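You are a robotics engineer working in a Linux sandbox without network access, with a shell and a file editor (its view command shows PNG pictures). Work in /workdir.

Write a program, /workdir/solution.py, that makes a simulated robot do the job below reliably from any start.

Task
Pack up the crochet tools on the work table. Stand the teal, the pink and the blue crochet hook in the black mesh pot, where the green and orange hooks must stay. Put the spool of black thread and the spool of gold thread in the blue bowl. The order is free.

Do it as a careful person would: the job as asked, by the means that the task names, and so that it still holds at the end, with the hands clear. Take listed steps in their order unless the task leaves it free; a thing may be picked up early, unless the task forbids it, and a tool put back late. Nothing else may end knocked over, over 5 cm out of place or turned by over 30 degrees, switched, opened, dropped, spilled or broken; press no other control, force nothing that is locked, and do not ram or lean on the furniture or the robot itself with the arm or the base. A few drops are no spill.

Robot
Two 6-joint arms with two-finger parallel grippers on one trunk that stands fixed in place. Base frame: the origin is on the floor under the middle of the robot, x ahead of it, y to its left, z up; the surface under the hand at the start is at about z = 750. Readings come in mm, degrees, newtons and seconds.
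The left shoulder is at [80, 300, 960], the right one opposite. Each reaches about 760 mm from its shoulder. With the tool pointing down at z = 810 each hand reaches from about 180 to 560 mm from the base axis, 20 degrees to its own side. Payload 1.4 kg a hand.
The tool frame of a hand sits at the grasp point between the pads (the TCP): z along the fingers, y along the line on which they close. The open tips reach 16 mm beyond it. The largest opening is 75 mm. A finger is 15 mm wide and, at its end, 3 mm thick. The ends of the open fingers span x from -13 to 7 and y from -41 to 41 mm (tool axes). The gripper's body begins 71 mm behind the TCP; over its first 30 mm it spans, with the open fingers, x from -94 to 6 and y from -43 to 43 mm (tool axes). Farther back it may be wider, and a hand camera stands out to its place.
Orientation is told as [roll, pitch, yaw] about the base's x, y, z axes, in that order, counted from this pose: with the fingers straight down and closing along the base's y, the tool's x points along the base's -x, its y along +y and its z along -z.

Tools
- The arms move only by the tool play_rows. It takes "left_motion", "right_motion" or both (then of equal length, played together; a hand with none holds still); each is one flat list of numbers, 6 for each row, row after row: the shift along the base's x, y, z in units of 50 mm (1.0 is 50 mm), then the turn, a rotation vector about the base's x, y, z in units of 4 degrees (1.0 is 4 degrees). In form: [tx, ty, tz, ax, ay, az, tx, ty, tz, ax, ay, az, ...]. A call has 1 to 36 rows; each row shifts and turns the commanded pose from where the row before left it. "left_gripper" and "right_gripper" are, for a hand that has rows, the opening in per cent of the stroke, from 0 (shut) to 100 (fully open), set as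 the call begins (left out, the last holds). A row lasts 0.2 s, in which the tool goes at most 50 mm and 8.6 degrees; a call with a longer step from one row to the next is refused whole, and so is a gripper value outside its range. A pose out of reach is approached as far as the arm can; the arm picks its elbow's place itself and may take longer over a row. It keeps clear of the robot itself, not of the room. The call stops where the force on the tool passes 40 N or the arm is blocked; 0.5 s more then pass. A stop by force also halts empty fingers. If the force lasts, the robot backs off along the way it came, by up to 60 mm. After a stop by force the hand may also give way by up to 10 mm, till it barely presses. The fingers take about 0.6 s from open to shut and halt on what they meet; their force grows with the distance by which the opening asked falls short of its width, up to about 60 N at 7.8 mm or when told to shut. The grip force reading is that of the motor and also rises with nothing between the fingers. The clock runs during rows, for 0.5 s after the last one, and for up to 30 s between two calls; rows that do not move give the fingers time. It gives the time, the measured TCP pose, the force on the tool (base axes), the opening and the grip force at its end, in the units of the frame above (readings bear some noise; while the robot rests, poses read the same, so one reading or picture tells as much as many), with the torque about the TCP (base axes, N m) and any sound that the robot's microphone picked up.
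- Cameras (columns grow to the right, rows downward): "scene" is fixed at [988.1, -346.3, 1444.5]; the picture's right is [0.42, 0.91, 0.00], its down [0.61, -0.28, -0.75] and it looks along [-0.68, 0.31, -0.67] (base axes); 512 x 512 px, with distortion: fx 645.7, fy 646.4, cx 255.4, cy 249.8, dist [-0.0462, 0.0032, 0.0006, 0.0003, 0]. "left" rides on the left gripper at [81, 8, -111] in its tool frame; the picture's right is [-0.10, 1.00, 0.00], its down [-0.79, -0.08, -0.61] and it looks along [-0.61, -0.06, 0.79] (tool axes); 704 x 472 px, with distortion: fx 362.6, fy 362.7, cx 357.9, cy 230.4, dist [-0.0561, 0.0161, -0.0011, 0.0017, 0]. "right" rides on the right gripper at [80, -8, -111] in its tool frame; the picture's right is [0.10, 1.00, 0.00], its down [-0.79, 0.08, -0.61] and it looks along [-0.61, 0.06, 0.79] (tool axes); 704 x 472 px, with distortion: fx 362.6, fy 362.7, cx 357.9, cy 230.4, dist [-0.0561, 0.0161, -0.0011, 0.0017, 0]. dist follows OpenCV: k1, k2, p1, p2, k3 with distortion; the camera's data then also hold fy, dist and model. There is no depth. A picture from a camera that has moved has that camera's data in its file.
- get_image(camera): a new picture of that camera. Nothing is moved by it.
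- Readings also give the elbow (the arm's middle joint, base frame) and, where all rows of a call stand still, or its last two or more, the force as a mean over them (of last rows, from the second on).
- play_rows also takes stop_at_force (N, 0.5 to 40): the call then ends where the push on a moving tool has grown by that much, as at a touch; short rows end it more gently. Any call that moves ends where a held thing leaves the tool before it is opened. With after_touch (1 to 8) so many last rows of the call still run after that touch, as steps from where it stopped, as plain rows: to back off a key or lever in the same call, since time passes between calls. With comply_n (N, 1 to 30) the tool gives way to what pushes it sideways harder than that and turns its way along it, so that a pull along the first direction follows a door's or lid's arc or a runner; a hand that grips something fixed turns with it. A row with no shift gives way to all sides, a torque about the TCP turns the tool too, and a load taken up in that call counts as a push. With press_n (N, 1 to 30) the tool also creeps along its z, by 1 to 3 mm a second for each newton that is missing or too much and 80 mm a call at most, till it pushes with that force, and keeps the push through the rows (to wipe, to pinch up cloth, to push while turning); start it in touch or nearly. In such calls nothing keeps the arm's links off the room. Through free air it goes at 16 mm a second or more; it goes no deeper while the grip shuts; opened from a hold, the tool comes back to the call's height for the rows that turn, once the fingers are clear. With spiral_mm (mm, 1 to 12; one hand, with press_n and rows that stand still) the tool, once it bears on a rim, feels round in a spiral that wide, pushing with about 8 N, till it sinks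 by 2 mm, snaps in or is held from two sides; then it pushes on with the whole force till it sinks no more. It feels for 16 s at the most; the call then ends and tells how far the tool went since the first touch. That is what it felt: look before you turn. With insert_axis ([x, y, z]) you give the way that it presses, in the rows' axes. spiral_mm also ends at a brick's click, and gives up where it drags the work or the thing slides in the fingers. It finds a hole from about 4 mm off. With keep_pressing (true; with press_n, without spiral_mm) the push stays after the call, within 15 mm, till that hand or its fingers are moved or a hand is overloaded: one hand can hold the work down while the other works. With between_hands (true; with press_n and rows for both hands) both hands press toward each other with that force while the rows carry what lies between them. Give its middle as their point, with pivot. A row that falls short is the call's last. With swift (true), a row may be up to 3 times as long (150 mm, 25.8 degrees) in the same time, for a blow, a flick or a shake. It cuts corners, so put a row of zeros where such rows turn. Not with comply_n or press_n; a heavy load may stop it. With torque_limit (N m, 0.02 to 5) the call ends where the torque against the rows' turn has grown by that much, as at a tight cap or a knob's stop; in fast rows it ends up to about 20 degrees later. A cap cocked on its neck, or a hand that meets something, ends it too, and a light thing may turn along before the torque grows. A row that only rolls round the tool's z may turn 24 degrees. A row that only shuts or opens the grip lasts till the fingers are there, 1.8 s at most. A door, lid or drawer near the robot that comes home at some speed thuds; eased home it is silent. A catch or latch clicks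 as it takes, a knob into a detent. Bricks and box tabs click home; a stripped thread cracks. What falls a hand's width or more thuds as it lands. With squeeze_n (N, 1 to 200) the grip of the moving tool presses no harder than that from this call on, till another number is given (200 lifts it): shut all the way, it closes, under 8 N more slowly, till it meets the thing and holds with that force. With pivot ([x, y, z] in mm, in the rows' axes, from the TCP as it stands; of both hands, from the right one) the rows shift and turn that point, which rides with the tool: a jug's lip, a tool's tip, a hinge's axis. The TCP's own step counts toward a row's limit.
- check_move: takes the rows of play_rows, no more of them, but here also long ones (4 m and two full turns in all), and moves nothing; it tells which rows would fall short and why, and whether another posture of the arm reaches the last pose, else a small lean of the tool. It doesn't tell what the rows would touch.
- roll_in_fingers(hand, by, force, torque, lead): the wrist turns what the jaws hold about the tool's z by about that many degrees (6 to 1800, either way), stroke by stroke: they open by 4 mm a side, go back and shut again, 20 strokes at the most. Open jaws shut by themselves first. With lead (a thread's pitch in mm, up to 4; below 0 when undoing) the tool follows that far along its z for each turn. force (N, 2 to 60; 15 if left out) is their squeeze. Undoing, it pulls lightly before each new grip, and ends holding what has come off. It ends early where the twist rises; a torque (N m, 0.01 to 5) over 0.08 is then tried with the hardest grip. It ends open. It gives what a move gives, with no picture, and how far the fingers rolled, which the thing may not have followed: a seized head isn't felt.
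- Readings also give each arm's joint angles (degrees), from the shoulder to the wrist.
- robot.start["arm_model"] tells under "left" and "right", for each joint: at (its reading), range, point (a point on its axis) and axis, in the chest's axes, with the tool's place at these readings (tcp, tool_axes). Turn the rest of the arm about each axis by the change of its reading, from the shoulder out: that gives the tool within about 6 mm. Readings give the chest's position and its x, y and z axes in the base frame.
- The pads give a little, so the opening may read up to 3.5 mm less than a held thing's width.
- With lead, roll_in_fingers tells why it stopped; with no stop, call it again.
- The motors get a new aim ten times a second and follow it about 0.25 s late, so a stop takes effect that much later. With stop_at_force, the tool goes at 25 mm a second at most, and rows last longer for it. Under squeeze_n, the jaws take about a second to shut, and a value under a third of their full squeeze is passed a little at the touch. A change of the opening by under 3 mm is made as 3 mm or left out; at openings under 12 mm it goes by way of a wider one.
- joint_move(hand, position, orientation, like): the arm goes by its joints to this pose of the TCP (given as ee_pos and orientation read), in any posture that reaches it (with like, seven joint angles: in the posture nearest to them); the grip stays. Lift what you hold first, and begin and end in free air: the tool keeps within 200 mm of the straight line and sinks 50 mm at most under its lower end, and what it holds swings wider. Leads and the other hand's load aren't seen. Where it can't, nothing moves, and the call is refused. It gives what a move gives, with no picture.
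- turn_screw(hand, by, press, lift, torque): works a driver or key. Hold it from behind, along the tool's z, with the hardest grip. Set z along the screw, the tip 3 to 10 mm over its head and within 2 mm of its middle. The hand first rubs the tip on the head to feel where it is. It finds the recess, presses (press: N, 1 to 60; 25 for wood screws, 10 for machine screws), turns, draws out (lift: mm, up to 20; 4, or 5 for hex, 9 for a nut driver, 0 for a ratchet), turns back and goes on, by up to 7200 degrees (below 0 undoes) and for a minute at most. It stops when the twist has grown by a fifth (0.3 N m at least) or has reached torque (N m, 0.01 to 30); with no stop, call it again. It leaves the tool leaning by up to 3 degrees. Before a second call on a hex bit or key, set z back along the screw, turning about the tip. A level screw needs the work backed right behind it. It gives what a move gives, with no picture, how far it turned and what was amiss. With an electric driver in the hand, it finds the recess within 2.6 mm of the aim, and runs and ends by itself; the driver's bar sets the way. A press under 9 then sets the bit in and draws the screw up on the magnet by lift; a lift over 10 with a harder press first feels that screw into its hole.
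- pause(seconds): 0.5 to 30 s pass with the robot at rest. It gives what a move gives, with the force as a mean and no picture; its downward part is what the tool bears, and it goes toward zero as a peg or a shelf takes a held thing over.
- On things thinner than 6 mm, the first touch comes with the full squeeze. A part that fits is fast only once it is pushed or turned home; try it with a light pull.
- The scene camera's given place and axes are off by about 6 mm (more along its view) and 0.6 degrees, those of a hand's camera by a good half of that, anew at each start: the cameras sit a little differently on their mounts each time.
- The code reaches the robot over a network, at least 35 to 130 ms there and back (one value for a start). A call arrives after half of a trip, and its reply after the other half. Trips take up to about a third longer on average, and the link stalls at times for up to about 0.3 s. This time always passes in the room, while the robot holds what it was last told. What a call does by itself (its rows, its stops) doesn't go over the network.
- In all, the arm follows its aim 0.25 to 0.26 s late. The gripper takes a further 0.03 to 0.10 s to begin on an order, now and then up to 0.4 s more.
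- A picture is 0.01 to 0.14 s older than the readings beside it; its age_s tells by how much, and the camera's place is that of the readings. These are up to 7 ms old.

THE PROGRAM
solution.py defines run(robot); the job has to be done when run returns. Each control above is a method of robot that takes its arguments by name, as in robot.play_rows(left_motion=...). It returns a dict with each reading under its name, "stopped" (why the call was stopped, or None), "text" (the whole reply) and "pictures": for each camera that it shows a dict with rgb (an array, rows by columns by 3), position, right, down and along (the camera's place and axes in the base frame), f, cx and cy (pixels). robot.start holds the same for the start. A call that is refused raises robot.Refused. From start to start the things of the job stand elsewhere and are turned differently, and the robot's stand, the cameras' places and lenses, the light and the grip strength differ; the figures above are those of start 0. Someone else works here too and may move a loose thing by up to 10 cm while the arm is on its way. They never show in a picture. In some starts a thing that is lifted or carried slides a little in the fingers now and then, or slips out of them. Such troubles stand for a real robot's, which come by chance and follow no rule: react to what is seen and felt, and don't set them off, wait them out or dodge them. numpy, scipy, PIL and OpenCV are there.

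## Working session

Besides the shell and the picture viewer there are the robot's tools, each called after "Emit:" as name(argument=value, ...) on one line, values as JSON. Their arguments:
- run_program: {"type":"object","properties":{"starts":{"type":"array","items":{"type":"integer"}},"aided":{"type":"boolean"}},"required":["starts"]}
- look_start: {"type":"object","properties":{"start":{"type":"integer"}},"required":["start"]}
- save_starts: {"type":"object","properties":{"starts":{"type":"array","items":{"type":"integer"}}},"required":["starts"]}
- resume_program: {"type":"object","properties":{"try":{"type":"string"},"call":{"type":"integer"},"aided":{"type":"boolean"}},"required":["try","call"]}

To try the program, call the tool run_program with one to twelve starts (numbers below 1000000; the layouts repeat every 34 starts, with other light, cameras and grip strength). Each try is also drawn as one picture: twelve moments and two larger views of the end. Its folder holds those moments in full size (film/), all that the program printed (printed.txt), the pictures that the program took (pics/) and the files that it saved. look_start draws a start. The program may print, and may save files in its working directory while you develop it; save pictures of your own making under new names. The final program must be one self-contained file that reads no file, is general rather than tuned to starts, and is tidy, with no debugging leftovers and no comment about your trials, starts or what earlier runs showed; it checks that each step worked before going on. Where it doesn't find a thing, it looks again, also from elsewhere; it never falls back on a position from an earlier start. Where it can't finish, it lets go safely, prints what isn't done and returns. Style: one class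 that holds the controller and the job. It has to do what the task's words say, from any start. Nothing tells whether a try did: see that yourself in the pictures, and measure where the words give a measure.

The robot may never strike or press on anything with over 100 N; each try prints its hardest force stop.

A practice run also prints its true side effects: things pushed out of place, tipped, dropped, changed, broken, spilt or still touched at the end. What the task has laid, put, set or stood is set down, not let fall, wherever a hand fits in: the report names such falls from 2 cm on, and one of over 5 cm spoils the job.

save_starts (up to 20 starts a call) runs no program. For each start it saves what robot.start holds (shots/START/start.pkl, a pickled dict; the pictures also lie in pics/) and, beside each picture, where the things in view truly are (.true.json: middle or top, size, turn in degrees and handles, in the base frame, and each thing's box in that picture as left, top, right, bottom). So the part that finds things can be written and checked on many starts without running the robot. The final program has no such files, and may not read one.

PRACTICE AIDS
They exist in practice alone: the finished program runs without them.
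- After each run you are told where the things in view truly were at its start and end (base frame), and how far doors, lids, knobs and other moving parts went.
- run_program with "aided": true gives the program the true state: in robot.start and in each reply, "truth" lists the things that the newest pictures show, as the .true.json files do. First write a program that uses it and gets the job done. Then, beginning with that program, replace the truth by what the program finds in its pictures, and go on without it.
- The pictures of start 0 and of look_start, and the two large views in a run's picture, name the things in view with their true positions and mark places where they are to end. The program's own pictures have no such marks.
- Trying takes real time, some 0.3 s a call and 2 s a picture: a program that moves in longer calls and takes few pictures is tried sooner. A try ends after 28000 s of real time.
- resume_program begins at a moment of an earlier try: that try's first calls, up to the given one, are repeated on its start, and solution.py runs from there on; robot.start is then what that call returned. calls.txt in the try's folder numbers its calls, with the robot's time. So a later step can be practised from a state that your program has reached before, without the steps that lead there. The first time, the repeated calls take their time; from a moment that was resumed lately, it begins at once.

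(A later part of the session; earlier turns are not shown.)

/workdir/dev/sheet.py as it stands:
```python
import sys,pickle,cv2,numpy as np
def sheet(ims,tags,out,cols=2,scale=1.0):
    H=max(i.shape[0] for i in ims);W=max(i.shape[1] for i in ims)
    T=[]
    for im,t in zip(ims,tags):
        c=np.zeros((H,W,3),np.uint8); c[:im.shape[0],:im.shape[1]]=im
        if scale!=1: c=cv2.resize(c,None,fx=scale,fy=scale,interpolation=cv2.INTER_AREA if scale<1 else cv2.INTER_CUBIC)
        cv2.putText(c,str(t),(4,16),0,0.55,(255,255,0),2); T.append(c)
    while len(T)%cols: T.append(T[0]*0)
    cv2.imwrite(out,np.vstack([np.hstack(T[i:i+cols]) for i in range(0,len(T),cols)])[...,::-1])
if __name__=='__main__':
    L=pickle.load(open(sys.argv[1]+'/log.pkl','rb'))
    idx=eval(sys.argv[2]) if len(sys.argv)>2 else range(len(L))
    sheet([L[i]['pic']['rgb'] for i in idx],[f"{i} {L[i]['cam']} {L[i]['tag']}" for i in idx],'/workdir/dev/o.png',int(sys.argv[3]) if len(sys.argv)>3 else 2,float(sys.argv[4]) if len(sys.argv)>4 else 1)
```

```bash
cd /workdir; cat src/e_room.py src/k_ctl.py
```

```text
# ---------------------------------------------------------------- shapes and distances

# Balls (x, y, z, radius) that fill a finger, measured from its pad, and the rest of the left hand.
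CAMERA_RADIUS = 14.5
FINGER_BALLS = np.array([(x, r, z, r) for z, first, last, count, r in [
    (14.5, -4, 5.5, 3, 1.5), (9, -14, 5, 4, 2.2), (1, -21, 4, 4, 3.2), (-9, -29, 2.5, 5, 4.7),
    (-21, -42, 0.5, 5, 6.7), (-35, -62, -2, 5, 9), (-52, -82, -5, 5, 12)] for x in np.linspace(first, last, count)])
HAND_BALLS = np.array([(x, y, -80, 20) for x in (-76, -44, -12) for y in (-32, 0, 32)]
                      + [(-44, 0, -115, 32), (-44, 0, -145, 34), (86, 8, -124, CAMERA_RADIUS)]
                      + [(x, 0, -124, 10) for x in (0, 20, 40, 60)], float)
LINK_BALLS = [(0, 0.5, 45), (0, 1, 50), (1, 0.25, 42), (1, 0.5, 42), (1, 0.75, 42), (1, 1, 42), (2, 1, 50)]
PAD = np.array([(7, 16), (-5, 16), (-13, 11), (-30, -12), (7, -12)], float)

# Radius and height of the middle of each vessel's wall.
BOWL_WALL = np.array([(0, 2), (26, 2), (38, 12), (47, 27), (53, 44)], float)
POT_WALL = np.array([(0, 2.5), (38.5, 2.5), (38.5, 96.5)])
FIELD_STEP = 4.0


def is_hook(name):
    return name in HOOK_RADIUS


def combinations(*options):
    """Every combination of the options, one array for each."""
    return [np.asarray(values, float)[index.ravel()] for values, index in zip(options, np.indices([len(o) for o in options]))]


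def frame(first, second):
    """Right-handed axes: along the first direction, then toward the second."""
    first, second = np.broadcast_arrays(unit(first), second)
    third = unit(np.cross(first, second))
    return np.stack([first, np.cross(third, first), third], -1)


def carry(p, axes, points):
    """Points of the tool frame in the base frame."""
    return p[..., None, :] + points @ np.swapaxes(axes, -1, -2)


def way_in(axes):
    """The steepest direction between the open pads, pointing up."""
    return unit(UP - axes[..., 2:, 1] * axes[..., :, 1])


def robot_balls(hand, joints, tool, opening):
    gap = np.multiply.outer(np.broadcast_to(opening, joints.shape[:-2]) / 2, [0, 1, 0])[..., None, :]
    parts = [carry(joints[..., 4, :], tool, (FINGER_BALLS[:, :3] + gap) * [1, s, 1]) for s in (1, -1)]
    parts.append(carry(joints[..., 4, :], tool, HAND_BALLS[:, :3] * [1, SIDE[hand], 1]))
    parts += [(1 - t) * joints[..., i:i + 1, :] + t * joints[..., i + 1:i + 2, :] for i, t, _ in LINK_BALLS]
    radii = np.concatenate([FINGER_BALLS[:, 3], FINGER_BALLS[:, 3], HAND_BALLS[:, 3], [r for _, _, r in LINK_BALLS]])
    return np.concatenate(parts, -2), radii


def thing_balls(name, ends):
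    radius, count = (HOOK_RADIUS[name] + 0.5, 20) if is_hook(name) else (SPOOL_RADIUS + 1, 5)
    inset = 0 if is_hook(name) else 0.16
    t = np.linspace(inset, 1 - inset, count)[:, None]
    return (1 - t) * ends[..., :1, :] + t * ends[..., 1:, :], np.full(count, radius)


def segment_distance(points, a, b):
    t = np.clip((points - a) @ (b - a) / ((b - a) @ (b - a)), 0, 1)
    return np.linalg.norm(points - a - t[..., None] * (b - a), axis=-1)


def from_axis(points, centre):
    return np.linalg.norm((points - centre)[..., :2], axis=-1)


def wall_distance(points, centre, wall):
    section = np.stack([from_axis(points, centre), points[..., 2] - TABLE], -1)
    return np.min([segment_distance(section, a, b) for a, b in zip(wall, wall[1:])], 0)


def thing_distance(points, name, ends):
    if is_hook(name):
        return segment_distance(points, *ends) - HOOK_RADIUS[name] - 0.5
    axis, offset = unit(ends[1] - ends[0]), points - ends.mean(0)
    along = offset @ axis
    beyond = np.stack([np.abs(along) - SPOOL_LENGTH / 2, np.linalg.norm(np.cross(offset, axis), axis=-1) - SPOOL_RADIUS])
    return np.linalg.norm(np.maximum(beyond, 0), axis=0) + np.minimum(beyond.max(0), 0)


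def distance_field(heights):
    """Distance to the clutter for every cell of the ground grid, at every FIELD_STEP above the table."""
    levels = np.arange(0, 200, FIELD_STEP, dtype=np.float32)
    field = np.full(heights.shape + levels.shape, 200.0 ** 2, np.float32)
    for top in np.unique(heights[heights > 0]):
        apart = GROUND_STEP * cv2.distanceTransform((heights < top).astype(np.uint8), cv2.DIST_L2, cv2.DIST_MASK_PRECISE)
        np.minimum(field, apart[..., None] ** 2 + np.maximum(levels - np.float32(top), 0) ** 2, out=field)
    return np.sqrt(field)


def on_grid(values, points):
    """A ground map's or the distance field's values at points."""
    index = (points - GROUND[0, 0]) / [GROUND_STEP, GROUND_STEP, FIELD_STEP]
    return ndimage.map_coordinates(values, np.moveaxis(index, -1, 0)[:values.ndim], order=1, mode="nearest")


def behind_clutter(view, heights, distance):
    """1 where a view's line of sight meets the clutter within a distance."""
    rows, columns = view.hidden.shape
    pixels = np.stack(np.meshgrid(np.arange(2, columns, 4), np.arange(2, rows, 4)), -1)
    points = view.place + rays(view, pixels)[:, None] * np.arange(10, max(distance, 11), 4.0)[:, None]
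    tops = on_grid(heights, points)
    met = ((tops > 8) & (points[..., 2] < TABLE + tops)).any(1).reshape(pixels.shape[:2])
    return cv2.resize(met.astype(np.uint8), (columns, rows))


def pad_overlap(ends):
    """How long a stretch of a thing's axis, given in the tool frame, lies well inside the pads."""
    inward = unit(np.roll(PAD, -1, 0) - PAD) @ [[0, 1], [-1, 0]]
    first, last = (ends[..., k, ::2] @ inward.T - (PAD * inward).sum(1) for k in (0, 1))
    inside = sum(ramp((first + t * (last - first)).min(-1), 0, 5) for t in np.linspace(0.02, 0.98, 25)) / 25
    return inside * np.linalg.norm(ends[..., 1, :] - ends[..., 0, :], axis=-1)


def hook_grips(name, stub, side, lean, depth):
    """A hook's ends in the tool frame, the short one first, and the direction across it toward the fingertips.

    The long end points to the camera's side (1) or away from it (-1), and the fingers lean toward it.
    """
    cosine, sine = np.cos(np.radians(lean)), np.sin(np.radians(lean))
    along, down = np.stack([side * cosine, 0 * sine, sine], -1), np.stack([-side * sine, 0 * sine, cosine], -1)
    corners = np.insert(PAD[:3], 1, 0, axis=1)
    reach = down @ corners.T
    weights = np.exp((reach - reach.max(-1, keepdims=True)) / 2)
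    tip = weights @ corners / weights.sum(-1, keepdims=True)
    pinch = tip + down * (reach.max(-1) - (tip * down).sum(-1) - HOOK_RADIUS[name] - depth)[..., None]
    return pinch[..., None, :] + np.stack([-stub, HOOK_LENGTH - stub], -1)[..., None] * along[..., None, :], down


# ---------------------------------------------------------------- the controller and the job

# Viewpoints of the left hand (TCP, heading, pitch, bank); the right hand takes their mirror images.
SURVEY = [((430, 290, 960), -75, 0, 5), ((560, 215, 975), -85, 12, 28), ((540, 120, 985), -35, 31, 0),
          ((430, 150, 985), -25, 9, 0), ((370, -50, 960), -20, 20, -5), ((400, 60, 950), 10, 0, -15), ((490, 110, 965), 70, 5, -15)]
SURVEY_SHIFTS = [(0, 0, 0), (-25, 20, 10), (-20, -20, -15)]
PARK = ((330, 340, 985), 0, 5, 0)

SPOOLS, LOOSE_HOOKS, POT_HOOKS = ("black", "gold"), ("teal", "pink", "blue"), ("green", "orange")

# Styles of grip on a hook (side and lean, see hook_grips) with their penalties, and the stubs left beyond the fingers.
HOOK_STYLES = {(1, -20): 1.0, (1, 0): 0.0, (1, 12): 0.0, (1, 24): 0.5, (-1, 0): 0.0, (-1, 15): 0.3, (-1, 23): 0.6, (-1, 30): 1.0, (-1, 38): 2.5}
END_STUBS, MIDDLE_STUBS = (15, 20, 11), (70, 50, 30, 15)

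# Where between the pads (x and z of the tool) a standing spool's top or a lying spool's middle may be pinched.
UPRIGHT_PINCHES = [(-9, -8), (-12, 0), (-12, 3), (-7, 2), (-10, 6), (-5, 5), *((x, z) for x in (-9, -5, -1) for z in (9, 11.5, 13.5))]
LYING_PINCHES = [(-2, 8), (0, 11)]

SQUEEZE = {"hook": 25, "spool": 12}
MOST_TRIES, MOST_SURVEYS = 10, 22


class Setback(Exception):
    """A step did not work out; the job looks again and goes on from what it then sees."""


def kind(name):
    return "hook" if is_hook(name) else "spool"


def cheapest(plans, complaint):
    if not any(plans):
        raise Setback(complaint)
    return min(filter(None, plans), key=lambda plan: plan.cost)


class Packer:
    def __init__(self, robot):
        self.robot = robot
        self.reading = robot.start
        self.calibration = {hand: ARM_MEAN.copy() for hand in SIDE}
        self.seat = {hand: nominal_seat(hand)[0] for hand in SIDE}
        self.command = {hand: self.read_pose(hand) for hand in SIDE}
        self.lead = {hand: np.zeros(6) for hand in SIDE}
        self.drift = {hand: np.zeros(6) for hand in SIDE}
        self.goal = {hand: self.joints(hand) for hand in SIDE}
        self.way_out = dict.fromkeys(SIDE)
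        self.opening = {hand: STROKE for hand in SIDE}
        self.scene_pose = self.cloth = self.first_views = None
        self.heights = self.table = self.field = self.bowl = self.pot = None
        self.own_view = {}
        self.things, self.missed = {}, {}
        self.tries = dict.fromkeys(SPOOLS + LOOSE_HOOKS, 0)
        self.load = None
        self.chance = np.random.default_rng(0)

    # ------------------------------------------------------------ readings

    def read_pose(self, hand):
        axes = Rotation.from_euler("xyz", self.reading[hand + "_orientation"], degrees=True).as_matrix()
        return np.array(self.reading[hand + "_ee_pos"], float), axes @ FINGERS_DOWN

    def joints(self, hand):
        q = inverse(hand, *self.read_pose(hand))
        coarse = np.delete(self.reading[hand + "_joint angles"], 2)
        return (q if np.abs(q - coarse).max() < 0.3 else coarse) - UNREAD * self.drift[hand]

    def pose(self, hand):
        """Where the tool truly is."""
        return true_pose(hand, self.joints(hand), self.calibration[hand])

    def width(self, hand):
        return self.reading[hand + "_gripper_width"]

    def solve(self, hand, p, axes):
        return motor_angles(hand, p, axes, self.calibration[hand])

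    def skeleton(self, hand, q):
        return true_chain(hand, q, self.calibration[hand])

    # ------------------------------------------------------------ motion

    def play(self, hand, path, **options):
        """Command motor poses one row after another."""
        for first in range(0, len(path), 36):
            rows = []
            for p, axes in path[first:first + 36]:
                last_p, last_axes = self.command[hand]
                rows += [*((p - last_p) / 50), *(to_rotvec(axes @ last_axes.T) / 4)]
                self.command[hand] = p, axes
            try:
                self.reading = self.robot.play_rows(**{hand + "_motion": [float(v) for v in rows]}, **options)
                trouble = self.reading["stopped"] or "out of reach" in self.reading["text"] and "out of reach"
            except self.robot.Refused as refusal:
                trouble = refusal
            if trouble:
                self.command[hand], self.goal[hand], self.lead[hand] = self.read_pose(hand), self.joints(hand), np.zeros(6)
                raise Setback(f"the {hand} arm's move was cut short ({trouble})")

    def resynchronise(self, hand):
        """Rows are relative, so after a stop the commanded pose is set outright once, in free air."""
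        p, axes = forward(hand, self.goal[hand])
        angles = Rotation.from_matrix(axes @ FINGERS_DOWN).as_euler("xyz", degrees=True)
        try:
            self.reading = self.robot.joint_move(hand=hand, position=p.tolist(), orientation=angles.tolist(),
                                                 like=list(self.reading[hand + "_joint angles"]))
        except self.robot.Refused:
            return
        self.command[hand] = p, axes

    def follow(self, hand, angles, speed=35.0, rest=1):
        """Run through closely spaced joint angles at up to speed mm a row, easing in and out.

        Against friction, each motor is told a little more than its angle in the direction in which it
        drifts, and the lead that settle() has found on top of that.
        """
        self.goal[hand], told = angles[-1], [inverse(hand, *self.command[hand])]
        for before, after in zip(angles, angles[1:]):
            self.drift[hand] = np.clip(self.drift[hand] + 2 * (after - before), -FRICTION, FRICTION)
            told.append(after + self.drift[hand] + self.lead[hand])
        angles = np.vstack([told[0], within_limits(np.array(told[1:]))])
        p, axes = forward(hand, angles)
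        steps = np.max([np.linalg.norm(np.diff(p, axis=0), axis=1) / speed,
                        np.linalg.norm(to_rotvec(axes[1:] @ axes[:-1].transpose(0, 2, 1)), axis=1) / 7.5,
                        np.abs(np.diff(angles[:, 2])) / np.clip((angles[1:, 2] - STRAIGHT_ELBOW) / 7, 1, 8)], 0)
        clock = np.concatenate([[0], np.cumsum(steps + 1e-6)])
        count = int(np.ceil(clock[-1])) + 2
        pace = np.minimum(np.minimum(np.arange(1, count + 1), np.arange(count, 0, -1)), 3.0)
        times = np.cumsum(pace) / pace.sum() * clock[-1]
        path = list(zip(*forward(hand, np.column_stack([np.interp(times, clock, q) for q in angles.T]))))
        self.play(hand, path + path[-1:] * rest)

    def goal_pose(self, hand):
        return true_pose(hand, self.goal[hand], self.calibration[hand])

    def glide(self, hand, p, axes, speed=12.0):
        """Move the tool in a straight line."""
        start, start_axes = self.goal_pose(hand)
        t = np.linspace(0, 1, 25)[:, None]
        line = start + t * (p - start)
        angles = within_limits(self.solve(hand, line, from_rotvec(t * to_rotvec(axes @ start_axes.T)) @ start_axes))
        if np.linalg.norm(true_pose(hand, angles, self.calibration[hand])[0] - line, axis=1).max() > 8:
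            raise Setback(f"a straight move is beyond the {hand} arm's reach")
        self.way_out[hand] = self.way_out[hand] or (start, start_axes)
        self.follow(hand, angles, speed)

    def rebase(self, hand):
        """Book what the joints fall short of their goal as a lead, so that the next move makes up for it."""
        lead = np.clip(self.lead[hand] + 0.85 * (self.goal[hand] - self.joints(hand)), -3, 3)
        self.goal[hand], self.lead[hand] = self.goal[hand] + self.lead[hand] - lead, lead

    def settle(self, hand, tolerance=2.0, tries=3):
        """Lead the joints on till the tool rests at its goal."""
        goal = self.goal[hand]
        for _ in range(tries):
            if np.linalg.norm(self.pose(hand)[0] - self.goal_pose(hand)[0]) < tolerance:
                break
            self.rebase(hand)
            self.follow(hand, np.array([self.goal[hand], goal]), rest=0)

    def descend(self, hand, p, axes, way, rises):
        """Come down on a line through p in stages, each making up for the error of the one before."""
        for rise in rises:
            self.rebase(hand)
            self.glide(hand, p + rise * way, axes, 12.0 if rise > 15 else 6.0)

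    def travel(self, hand, goal, **options):
        """Move by the joints along the arch that keeps clearest of everything."""
        start = self.goal[hand]
        if np.abs(goal - start).max() < 0.5:
            return
        t = np.linspace(0, 1, 45)[:, None]
        swing, lift, bend, delay = combinations((0, -20, 20), (0, 5, 10, 18, 30), (0, 20, -20), (0, 0.17))
        detours = np.column_stack([swing, -lift - bend / 2, bend, -bend / 2, 0 * lift, 0 * lift])
        paths = (start + ramp(t, delay[:, None, None], 1 - delay[:, None, None]) * (goal - start)
                 + ramp(np.minimum(t, 1 - t), 0, 0.25) * detours[:, None])
        paths = within_limits(paths)
        efforts = np.abs(detours).sum(1) / 100 + delay / 10
        best = None
        for i in np.argsort(efforts):
            if best and best.cost < efforts[i]:
                break
            room = self.clearance(hand, paths[i], self.width(hand), self.load)
            wanted = np.minimum(np.minimum(room[0] + 120 * t[:, 0], room[-1] + 120 * (1 - t[:, 0])), 35)
            cost = efforts[i] + np.maximum(wanted - room, 0).max() / 8
            if not best or cost < best.cost:
                best = Record(cost=cost, path=paths[i], safe=room.min() > min(room[0] - 3, room[-1] - 3, 6))
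        if not best.safe:
            raise Setback(f"no clear way for the {hand} arm")
        self.lead[hand], self.way_out[hand] = np.zeros(6), None
        self.follow(hand, best.path, **options)

    def visit(self, hand, place):
        """Go to a viewpoint, given for the left hand."""
        (x, y, z), heading, pitch, bank = place
        axes = attitude(heading * SIDE[hand], pitch, bank * SIDE[hand])
        self.travel(hand, self.solve(hand, np.array([x, y * SIDE[hand], z], float), axes), rest=2)

    def park(self):
        for hand in SIDE:
            self.visit(hand, PARK)

    def holds(self, hand):
        return bool(self.load) and self.load.hand == hand

    def set_opening(self, hand, opening, rows=4, **options):
        if opening != self.opening[hand]:
            self.opening[hand] = opening
            self.play(hand, [self.command[hand]] * rows, **{hand + "_gripper": float(100 * opening / STROKE)}, **options)

    # ------------------------------------------------------------ pictures and calibration

    def photograph(self, name):
        view = make_view(name, self.robot.get_image(camera=name)["pictures"][name])
        view.arms = {hand: (self.joints(hand), self.width(hand)) for hand in SIDE}
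        if name in SIDE:
            view.q = self.joints(name)
            view.place, view.axes = camera_pose(name, view.q, self.seat[name], self.calibration[name])
        elif self.scene_pose:
            view.place, view.axes = self.scene_pose
        self.prepare(view, 4 if self.scene_pose else 14)
        return view

    def prepare(self, view, margin):
        view.hidden = robot_mask(view, {hand: (*self.skeleton(hand, q), w) for hand, (q, w) in view.arms.items()}, margin)
        develop(view)

    def survey(self, shift):
        """Pictures of the whole table from the scene camera and from all viewpoints of both hands."""
        self.park()
        views = [self.photograph("scene")]
        for hand in SIDE:
            if not self.holds(hand):
                self.set_opening(hand, STROKE)
            for p, *angles in SURVEY:
                self.visit(hand, (np.add(p, shift), *angles))
                views.append(self.photograph(hand))
                if self.cloth:
                    register(views[-1], self.cloth, (12, 5), (4, 1.5))
            self.visit(hand, PARK)
        return views

    def calibrate(self, views):
        scene, waiting = views[0], views[1:]
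        stated = scene.place, scene.axes
        for hand in SIDE:
            self.seat[hand] = seat_from_fingers(hand, [view for view in waiting if view.name == hand])
        placed, textures = [scene], [cloth_texture(scene)]
        for _ in range(3):
            for view in list(waiting):
                if register(view, blend_textures(textures), (40, 12, 5), (15, 5)):
                    waiting = [other for other in waiting if other is not view]
                    placed.append(view)
                    textures.append(cloth_texture(view))
        for _ in range(2):
            self.calibration = adjust(placed, self.seat, self.calibration, stated)
            for view in waiting:
                view.place, view.axes = camera_pose(view.name, view.q, self.seat[view.name], self.calibration[view.name])
            for view in views:
                self.prepare(view, 4)
        self.scene_pose, self.cloth = (scene.place, scene.axes), blend_textures([cloth_texture(view) for view in placed])
        for hand in SIDE:
            view = next(view for view in views if view.name == hand)
            own = Record(name=hand, rgb=view.rgb, lens=view.lens, dist=view.dist, place=self.seat[hand], axes=nominal_seat(hand)[1])
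            own.hidden = robot_mask(own, {hand: (np.zeros((5, 3)), np.eye(3), STROKE)}, 10)
            own.hidden[:14], own.place = 1, np.zeros(3)
            self.own_view[hand] = own
```

```bash
cd /workdir; cat dev/t45.py dev/t33.py dev/e7.py dev/exp2.sh dev/brief.sh; ls runs | tail -45
```

```text
from core import *
m,views=run_views(sys.argv[1],[15]); m.field=distance_field(m.heights)
rng=np.random.default_rng(1); hand='right'; name='black'
ends=m.things[name][np.argsort(m.things[name][:,2])]; axis=UP; middle=ends.mean(0)
bearing=np.degrees(np.arctan2(*(middle-foot(hand))[1::-1])); print(middle,bearing,m.bowl)
out=[]
for it in range(6):
    n=400000
    heading=bearing+rng.uniform(-35,35,n); pitch=rng.uniform(60,92,n); roll=rng.uniform(-60,60,n)
    pinch=np.column_stack([rng.uniform(-13,3,n),0*roll,rng.uniform(0,14,n)]); opening=np.full(n,40.)
    axes=attitude(heading,pitch,0*pitch,roll)
    skew,flat=-np.arcsin(axes[:,:,1]@axis),unit(-axis@axes*[1,0,1]); swing=SPOOL_RADIUS*np.abs(np.sin(skew))
    grip=pinch[:,None]+(swing[:,None]+SPOOL_LENGTH*np.array([1,0]))[...,None]*flat[:,None]
    overlap=pad_overlap(grip); aside=(overlap+2*swing+3)*np.tan(skew)/2
    p=ends[1]-np.einsum('nij,nj->ni',axes,pinch-np.outer(aside,[0,1,0]))
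    q=m.solve(hand,p,axes); ok=np.flatnonzero((joint_margin(q)>0.7)&(overlap>1)&((p+axes@[86,-8,-124])[:,2]>765))[:12000]
    room=np.concatenate([m.clearance(hand,q[b],40.,skip=[name]) for b in np.array_split(ok,20)])
    out.append(np.column_stack([heading[ok],pitch[ok],np.degrees(skew[ok]),pinch[ok][:,::2],overlap[ok],q[ok,2],room]))
A=np.vstack(out); print(len(A))
for lo in (-12,-4,2):
  print('room >',lo,' hd pit skew px pz overlap q3 room')
  for a,b in ((-60,-45),(-45,-35),(-35,-25),(-25,-10),(-10,10),(10,25),(25,35),(35,45),(45,60)):
    B=A[(A[:,2]>=a)&(A[:,2]<b)&(A[:,7]>lo)]
    if len(B): print('  ',(a,b),len(B),B[B[:,5].argmax()])
from core import *
RUNS='032_start12 032_start31 031_start20 031_start7 031_start8 031_start25 031_start15 024_start27 025_start30 019_start31 019_start12 023_start5 023_start17 025_start4 022_start19 024_start29'.split()
for d in RUNS:
    m,views=run_views(d,[15]); m.field=distance_field(m.heights)
    for name in SPOOLS:
        if name not in m.things: print(d,name,'missing'); continue
        P=[p for hand in SIDE if (p:=m.plan_spool_pick(hand,name))]
        if not P: print(d,name,m.things[name].mean(0),'no plan'); continue
        p=min(P,key=lambda p:p.cost); hand=p.hand
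        dr=m.plan_spool_drop(hand,name,p.grip,True); q=m.solve(hand,p.p,p.axes); top=p.grip[1]; z=p.axes[:,2]
        fw=unit(z*[1,1,0])@p.axes
        print(d,name,hand,m.things[name].mean(0),'pit %.0f yt %.0f op %.0f'%(np.degrees(np.arccos(-z[2])),np.degrees(np.arcsin(p.axes[2,1])),p.opening),p.p,'top',top[::2],'c %.1f'%p.cost,'ov %.1f %.1f'%(pad_overlap(p.grip),pad_overlap(p.grip+5*fw)),'q3 %.0f margin %.0f'%(q[2],joint_margin(q)),'room %.1f'%m.clearance(hand,q,p.opening,skip=[name]),dr and 'drop %.1f'%dr.cost)
Packer.pending = lambda self: [n for n in ('black',) if not self.is_packed(n) and self.tries[n] < 2]
Packer.inspect_pot = lambda self: None
MOST_SURVEYS = 2
cd /workdir; cat src/*.py dev/rec.py dev/$1 dev/trace.py > solution.py
# key events of the runs given
for d in "$@"; do echo "== $d"; grep -E '!!!|^\[[0-9]+\] (take_spool|take_hook|put_down|survey)|Traceback|Error|^real' $d/log.txt | cut -c1-170 | sed -E 's/^\[([0-9]+)\] take_(spool|hook) /\1:/; s/^\[([0-9]+)\] put_down.*/\1:LAY/; s/^\[([0-9]+)\] survey.*/\1:SURVEY/' | tr '\n' ' '; echo; done
031_start25
031_start7
031_start8
032_start0
032_start12
032_start20
032_start3
032_start31
032_start9
033_start12
033_start31
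033_start46
033_start7
034_start12
035_start39
035_start40
035_start42
035_start43
035_start59
035_start80
036_start42
037_start103
037_start104
037_start106
037_start109
037_start112
037_start113
038_start115
038_start116
038_start117
038_start118
038_start119
038_start120
039_start121
039_start123
039_start124
039_start125
039_start126
039_start128
040_start129
040_start130
040_start131
040_start132
040_start134
040_start135
```

```bash
cd /workdir; sh dev/brief.sh runs/*_start12 runs/*_start46 runs/*_start80 | cut -c1-900; cat dev/core.py | head -60; cat dev/pic.py
```

```text
== runs/006_start12

== runs/016_start12
0:SURVEY 35:black !!! [47] grasp: the black spool is not where it was 51:SURVEY 83:black !!! [88] approach: the black spool is not where it was real 235.516273021698 cpu 58.092937975 
== runs/019_start12
0:SURVEY 35:black !!! [44] check_grip: the black spool is not between the fingers 50:SURVEY 82:black real 208.21651458740234 cpu 59.294034901 
== runs/032_start12
0:SURVEY 35:black !!! [47] check_grip: the black spool is not between the fingers 53:SURVEY 85:black 85:gold 111:teal 121:LAY 129:teal 166:pink 200:blue 209:LAY 217:blue 255:SURVEY 286:black real 876.5736854076385 cpu 297.380802154 
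== runs/033_start12
0:SURVEY 35:black real 241.54744362831116 cpu 57.83268851 
== runs/034_start12

== runs/033_start46
0:SURVEY 35:black !!! [46] check_grip: the black spool is not between the fingers 52:SURVEY 84:black real 334.56508779525757 cpu 129.922361082 
== runs/035_start80
0:SURVEY 35:black !!! [40] approach: the black spool is not seen where it was 43:SURVEY 75:black !!! [86] check_grip: the black spool is not between the fingers 92:SURVEY 124:gold 151:teal 161:LAY 170:teal !!! [174] approach: the teal hook is not seen where it was 177:SURVEY 209:pink 243:blue 281:black 281:teal 292:LAY 300:teal 343:SURVEY 374:black 376:SURVEY 407:black real 1462.5462126731873 cpu 471.33129009000004 
import glob,pickle,os,sys,cv2
def src(*names):
    return "\n".join(open(f'/workdir/src/{n}').read() for n in names)
exec(compile(src(*sorted(f for f in os.listdir('/workdir/src') if f.endswith('.py'))),'core_src','exec'))
np.set_printoptions(suppress=True, precision=1, linewidth=200)
def load_rec(d):
    start,calls=pickle.load(open(d+'/rec.pkl','rb'))
    files=sorted((f for f in glob.glob(d+'/pics/*.png') if not os.path.basename(f).startswith('000_')),key=lambda f:int(os.path.basename(f).split('_')[0]))
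    k=0
    for i,(n,kw,r) in enumerate(calls):
        for c,p in r.get('pictures',{}).items():
            assert files[k].endswith(c+'.png'),(files[k],c)
            p['rgb']=cv2.imread(files[k])[...,::-1].copy(); p['file']=files[k]; k+=1
    return start,calls
class Refused(Exception): pass
class Replay:
    """Hands out the recorded replies in order."""
    def __init__(s,d):
        s.start,s.calls=load_rec(d); s.i=0; s.Refused=Refused
    def __getattr__(s,name):
        def g(**kw):
            n,k,r=s.calls[s.i]; s.i+=1
            assert n==name,(n,name,s.i)
            return r
        return g
import json
def truth(s):
    from lay import things
    T=things(s%34); out={}
    hooks=[t for t in T if t['name']=='crochet hook']
    for t in hooks:
        w,h=t['size'][1:]
        n=('teal' if w==6 else 'pink' if w==7 else 'blue') if t['tilt']<20 else ('green' if w==6 else 'orange')
        out[n]=t
    sp=[t for t in T if t['name']=='thread spool']
    out['black'],out['gold']=sp if len(sp)==2 else (None,sp[0])
    for t in T:
        if t['name']=='hook pot': out['pot']=t
        if t['name']=='sorting bowl': out['bowl']=t
    return out
def rod_truth(t):
    y,e=np.radians([t['yaw'],t['tilt']]); d=np.array([np.cos(y)*np.cos(e),np.sin(y)*np.cos(e),np.sin(e)])
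    return np.array(t['centre'])+np.outer([-1,1],d)*t['size'][0]/2
def cached(s):
    d,views=pickle.load(open(f'/workdir/cache/s{s}.pkl','rb'))
    m=Packer.__new__(Packer); m.__dict__.update(d); return m,views
ALL=[0,4,7,8,12,15,16,20,25,31]

def nshots(d): return 13 if int(os.path.basename(d)[:3])<=11 else 15
def run_views(d, idx):
    """(Packer, views) for photos of a run, with the poses that the program had for them."""
    d='/workdir/runs/'+d; start,calls=pickle.load(open(d+'/rec.pkl','rb')); P,cal,seat,H,tab=pickle.load(open(d+'/poses.pkl','rb'))[:5]
    F=sorted((f for f in glob.glob(d+'/pics/*.png') if not os.path.basename(f).startswith('000_')),key=lambda f:int(os.path.basename(f).split('_')[0]))
    pics=[(c,p) for n,kw,r in calls for c,p in r.get('pictures',{}).items()]
    class R: pass
    R.start=start; m=Packer(R); cal={h:np.append(c,np.zeros(22-len(c))) for h,c in cal.items()}; m.calibration,m.seat,m.heights,m.table=cal,seat,H,tab; views=[]
    scene=next((p[1:3] for p in P[nshots(d):] if p[0]=='scene'),None)
    for i in idx:
        c,p=pics[i]; v=make_view(c,dict(p,rgb=cv2.imread(F[i])[...,::-1].copy())); v.arms=P[i][3]; v.index=i
        if c in SIDE: v.q=v.arms[c][0]; v.place,v.axes=camera_pose(c,v.q,seat[c],cal[c])
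# pic.py RUN idx,idx,... [cols] [scale] : contact sheet of the program's photos
from core import *
from sheet import sheet
def photos(d):
    return sorted((f for f in glob.glob(d+'/pics/*.png') if not os.path.basename(f).startswith('000_')),key=lambda f:int(os.path.basename(f).split('_')[0]))
if __name__=='__main__':
    ims=[];tags=[]
    for spec in sys.argv[1].split('+'):
        d,idx=spec.split(':'); F=photos('/workdir/runs/'+d)
        for i in map(int,idx.split(',')): ims.append(cv2.imread(F[i])[...,::-1]); tags.append(f'{d} #{i}')
    sheet(ims,tags,'/workdir/dev/o.png',int(sys.argv[2]) if len(sys.argv)>2 else 2,float(sys.argv[3]) if len(sys.argv)>3 else 1)grep: runs/034_start12/log.txt: No such file or directory
```

```bash
cd /workdir; cat dev/trace.py dev/rec.py; head -60 runs/035_start80/log.txt | cut -c1-260
```

```text
def _short(x):
    if isinstance(x, np.ndarray): return np.array2string(x.ravel()[:9], precision=1, separator=',').replace(' ', '')
    if isinstance(x, Record):
        d = x.__dict__
        if 'rgb' in d: return 'view'
        if 'axes' in d:
            z = x.axes[:, 2]
            return f"<{x.hand} p{_short(x.p)} hd{np.degrees(np.arctan2(z[1],z[0])):.0f} pit{np.degrees(np.arccos(np.clip(-z[2],-1,1))):.0f} yt{np.degrees(np.arcsin(x.axes[2,1])):.0f} c{x.cost:.1f} " + ' '.join(f'{k}={_short(d[k])}' for k in ('opening', 'style', 'up', 'gap', 'ends') if k in d) + '>'
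        return '<' + ' '.join(f'{k}={_short(v)}' for k, v in d.items() if k not in ('spots',)) + '>'
    if isinstance(x, (float, np.floating)): return f'{x:.2f}'
    if isinstance(x, dict) and len(x) > 3: return '.'
    if isinstance(x, dict): return '{' + ' '.join(f'{k}:{_short(v)}' for k, v in x.items()) + '}'
    return str(x) if isinstance(x, (str, int, bool, np.bool_, type(None))) else '.'
_depth = [0]; _M = [None]; _quiet = [0]
def _state(m, h):
    p, a = m.pose(h); g, ga = m.goal_pose(h)
    return f"at{_short(p)} err{_short(p-g)} rot{np.linalg.norm(to_rotvec(a@ga.T)):.1f} w{m.width(h):.1f} g{m.reading[h+'_grip_force']:.0f} F{_short(np.array(m.reading[h+'_wrist_force']))}"
def _wrap(owner, name, enter=False, state=False, quiet=False):
    f = owner[name] if isinstance(owner, dict) else getattr(owner, name)
    def g(*a, **k):
        m = _M[0]; args = ' '.join(s for s in map(_short, a) if s != '.' and s != 'view' and len(s) < 200)
        if name in ('glide',): args = ' '.join(map(_short, a[1:3]))
        if name == 'travel': args = a[1]
        if enter and not _quiet[0]: log(' ' * _depth[0] + f'[{len(m.robot.calls)}] {name} {args}')
        _depth[0] += enter; _quiet[0] += quiet; n = len(m.robot.calls)
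        try: r = f(*a, **k)
        except Setback as e:
            if not getattr(e, 'told', 0): log(f'!!! [{len(m.robot.calls)}] {name}: {e}'); e.told = 1
            raise
        finally: _depth[0] -= enter; _quiet[0] -= quiet
        if not _quiet[0]:
            if state and len(m.robot.calls) > n: log(' ' * _depth[0] + f'[{len(m.robot.calls)}] {name} {args} -> {_state(m, a[1])}')
            elif not state and (not enter or r is not None and not isinstance(r, list)): log(' ' * _depth[0] + f'{name} {args} -> {_short(r)}')
        return r
    if isinstance(owner, dict): owner[name] = g
    else: setattr(owner, name, g)
def _catch(name):
    f = getattr(Packer, name)
    def g(self, *a, **k):
        try: return f(self, *a, **k)
        except Setback as e: log(f'!!! [{len(self.robot.calls)}] {name}: {e}'); e.told = 1; raise
    setattr(Packer, name, g)
def _trace():
    for n in 'take_spool place_spool take_hook put_down stand_hook inspect_pot inspect_bowl grasp release recover approach take_stock'.split(): _wrap(Packer, n, enter=True)
    for n in 'survey'.split(): _wrap(Packer, n, enter=True, quiet=True)
    for n in 'park'.split(): _wrap(Packer, n, quiet=True, state=False)
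    for n in 'check_grip check_vessel play'.split(): _catch(n)
    for n in 'travel glide settle set_opening'.split(): _wrap(Packer, n, state=True)
    for n in 'plan_spool_pick plan_spool_drop plan_hook_pick plan_insertion plan_lay plan_view measure_grip'.split(): _wrap(Packer, n)
    for n in 'insertion_styles plan_relay identify'.split(): _wrap(Packer, n, quiet=True)
    for n in 'find_hook find_spool range_spool aim_at_spool find_vessel fit_rim'.split(): _wrap(globals(), n)
    f = Packer.photograph
    def g(self, name):
        v = f(self, name); self.shots = getattr(self, 'shots', 0) + 1
        _POSES.append((name, v.place, v.axes, v.arms, dict(self.things), self.bowl, self.pot, self.load and self.load.name))
        if not _quiet[0]: log(' ' * _depth[0] + f'[{len(self.robot.calls)}] photo #{self.shots - 1} {name}')
        return v
    Packer.photograph = g
_POSES = []
def run(robot):
    r = Rec(robot); m = Packer(r); _M[0] = m; _trace(); t = _time.time(); c = _time.process_time()
    try: m.work()
    except Exception: log(_tb.format_exc()); print('EXC', _tb.format_exc()[-300:])
    log('real', _time.time() - t, 'cpu', _time.process_time() - c)
    r.save(); _pickle.dump((_POSES, m.calibration, m.seat, m.heights, m.table), open('poses.pkl', 'wb'))


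# ---- development wrapper (not part of the final program)
import pickle as _pickle, time as _time, traceback as _tb
np.set_printoptions(suppress=True, precision=1, linewidth=200)
class Rec:
    def __init__(s, robot):
        s._r = robot; s.start = robot.start; s.Refused = robot.Refused; s.calls = []; s.truth = robot.start.get('truth')
    def __getattr__(s, name):
        f = getattr(s._r, name)
        def g(**kw):
            r = f(**kw); s.truth = r.get('truth', s.truth)
            s.calls.append((name, kw, {k: v for k, v in r.items() if k != 'text'})); return r
        return g
    def save(s):
        calls = []
        for n, kw, r in s.calls:
            r = dict(r); r['pictures'] = {c: {k: v for k, v in p.items() if k != 'rgb'} for c, p in r.get('pictures', {}).items()}; calls.append((n, kw, r))
        _pickle.dump((s.start, calls), open('rec.pkl', 'wb'))
_LOG = open('log.txt', 'w')
def log(*a): print(*a, file=_LOG, flush=True)
[0] survey 
[33] take_stock 
 fit_rim bowl [580.5,-59.,796.] [1.,0.,0.,1.,0.,0.] -> <centre=[582.1,-57.1,796.] score=0.72>
 find_vessel bowl -> <centre=[582.1,-57.1,796.] score=0.72>
 fit_rim pot [664.5,-213.5,848.] [1.,0.,0.,1.,0.,0.] -> <centre=[665.6,-213.4,848.] score=0.76>
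 find_vessel pot -> <centre=[665.6,-213.4,848.] score=0.76>
 identify gold -> <ends=[730.2,98.,750.,730.2,98.,806.] score=0.61>
 identify black -> <ends=[778.2,-21.4,750.,778.2,-21.4,806.] score=0.59>
 identify teal -> <ends=[563.2,54.7,752.,561.8,203.7,752.] score=0.93 share=1.00>
 identify pink -> <ends=[447.3,91.4,752.2,475.1,-54.9,752.2] score=0.96 share=1.00>
 identify blue -> <ends=[523.4,25.2,753.,521.9,174.1,753.] score=0.92 share=1.00>
 identify green -> <ends=[666.7,-160.6,877.9,676.2,-245.6,755.9] score=0.66 share=1.00>
 identify orange -> <ends=[660.3,-246.9,755.7,651.7,-162.8,878.4] score=0.87 share=1.00>
park  -> None
[35] take_spool black
 plan_spool_pick left black -> None
 plan_spool_pick right black -> <right p[768.2,-26.7,800.1] hd41 pit74 yt-38 c29.6 opening=46.00>
 plan_spool_drop right black [53.2,0.,30.8,0.8,0.,11.2] True -> <right p[585.3,-54.3,816.3] hd25 pit69 yt0 c0.4 ends=[594.1,-50.2,755.6,594.5,-50.,811.6]>
 [35] approach black <right p[768.2,-26.7,800.1] hd41 pit74 yt-38 c29.8 opening=46.00>
  [36] set_opening right 60 -> at[329.9,-340.3,984.6] err[-0.,-0.3,-0.4] rot0.6 w60.1 g0 F[3.3,0.,1.7]
  [37] travel right -> at[755.9,-18.2,849.9] err[-0.2,-0.1,4.9] rot0.1 w60.1 g0 F[-9.8,-2.8,1.7]
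  [39] settle right 3.00 2 -> at[751.8,-20.1,827.6] err[-4.3,-2.,-17.3] rot1.6 w60.1 g0 F[17.2,5.5,-5.3]
  [40] photo #15 right
  aim_at_spool black [778.2,-21.4,750.,778.2,-21.4,806.] -> <ends=[780.2,-22.4,751.3,780.2,-22.4,807.3] score=0.06>
!!! [40] approach: the black spool is not seen where it was
[40] recover 
 [42] travel right -> at[328.9,-339.1,984.3] err[-1.1,0.9,-0.7] rot0.3 w60.1 g0 F[3.7,0.,0.5]
[43] survey 
[75] take_stock 
 fit_rim bowl [580.5,-59.,796.] [1.,0.,0.,1.,0.,0.] -> <centre=[582.,-57.1,796.] score=0.70>
 find_vessel bowl -> <centre=[582.,-57.1,796.] score=0.70>
 fit_rim pot [664.5,-213.5,848.] [1.,0.,0.,1.,0.,0.] -> <centre=[665.6,-213.6,848.] score=0.76>
 find_vessel pot -> <centre=[665.6,-213.6,848.] score=0.76>
 identify gold -> <ends=[730.2,97.1,750.,730.2,97.1,806.] score=0.66>
 identify black -> <ends=[778.5,-21.8,750.,778.5,-21.8,806.] score=0.58>
 identify teal -> <ends=[561.9,202.9,752.,563.2,53.9,752.] score=0.93 share=1.00>
 identify pink -> <ends=[474.9,-54.1,752.2,447.2,92.3,752.2] score=0.95 share=1.00>
 identify blue -> <ends=[522.,173.4,753.,523.3,24.4,753.] score=0.92 share=1.00>
 identify green -> <ends=[667.2,-160.3,878.1,676.,-245.3,756.1] score=0.57 share=1.00>
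 identify orange -> <ends=[651.9,-162.6,878.4,660.4,-246.8,755.8] score=0.87 share=1.00>
park  -> None
[75] take_spool black
 plan_spool_pick left black -> None
 plan_spool_pick right black -> <right p[768.5,-27.2,800.1] hd41 pit74 yt-38 c29.9 opening=46.00>
 plan_spool_drop right black [53.2,0.,30.8,0.8,0.,11.2] True -> <right p[585.1,-54.3,816.3] hd25 pit69 yt0 c0.4 ends=[593.9,-50.2,755.6,594.3,-50.,811.6]>
 [75] approach black <right p[768.5,-27.2,800.1] hd41 pit74 yt-38 c30.1 opening=46.00>
  [76] set_opening right 60 -> at[328.1,-340.8,985.1] err[-1.8,-0.8,0.1] rot0.3 w60.1 g0 F[2.9,-0.5,0.6]
  [77] travel right -> at[756.2,-18.7,848.9] err[-0.2,-0.2,4.] rot0.4 w60.1 g0 F[3.6,2.4,-1.]
  [78] settle right 3.00 2 -> at[755.9,-18.,845.4] err[-0.5,0.5,0.4] rot0.1 w60.1 g0 F[-16.1,-6.1,3.5]
  [79] photo #31 right
  aim_at_spool black [778.5,-21.8,750.,778.5,-21.8,806.] -> <ends=[775.7,-20.2,749.7,775.7,-20.2,805.7] score=0.51>
  find_hook teal -> None
  find_hook pink -> None
  find_hook blue -> None
  plan_spool_pick right black -> <right p[766.2,-27.7,796.6] hd41 pit74 yt-38 c28.0 opening=46.00>
 approach black <right p[768.5,-27.2,800.1] hd41 pit74 yt-38 c30.1 opening=46.00> -> <right p[766.2,-27.7,796.6] hd41 pit74 yt-38 c28.0 opening=46.00>
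 [79] grasp black <right p[766.2,-27.7,796.6] hd41 pit74 yt-38 c28.0 opening=46.00>
  [80] set_opening right 46.00 -> at[756.5,-18.3,846.3] err[0.1,0.1,1.3] rot0.1 w46.1 g0 F[-7.2,-2.9,2.3]
  [81] glide right [754.1,-19.,815.5] -> at[754.6,-19.3,811.4] err[0.5,-0.3,-4.] rot0.5 w46.1 g0 F[-6.9,-1.7,2.9]
  [82] glide right [760.2,-23.4,806.1] -> at[761.3,-22.8,810.2] err[1.2,0.6,4.2] rot0.5 w46.1 g0 F[-10.3,-2.7,2.7]
```

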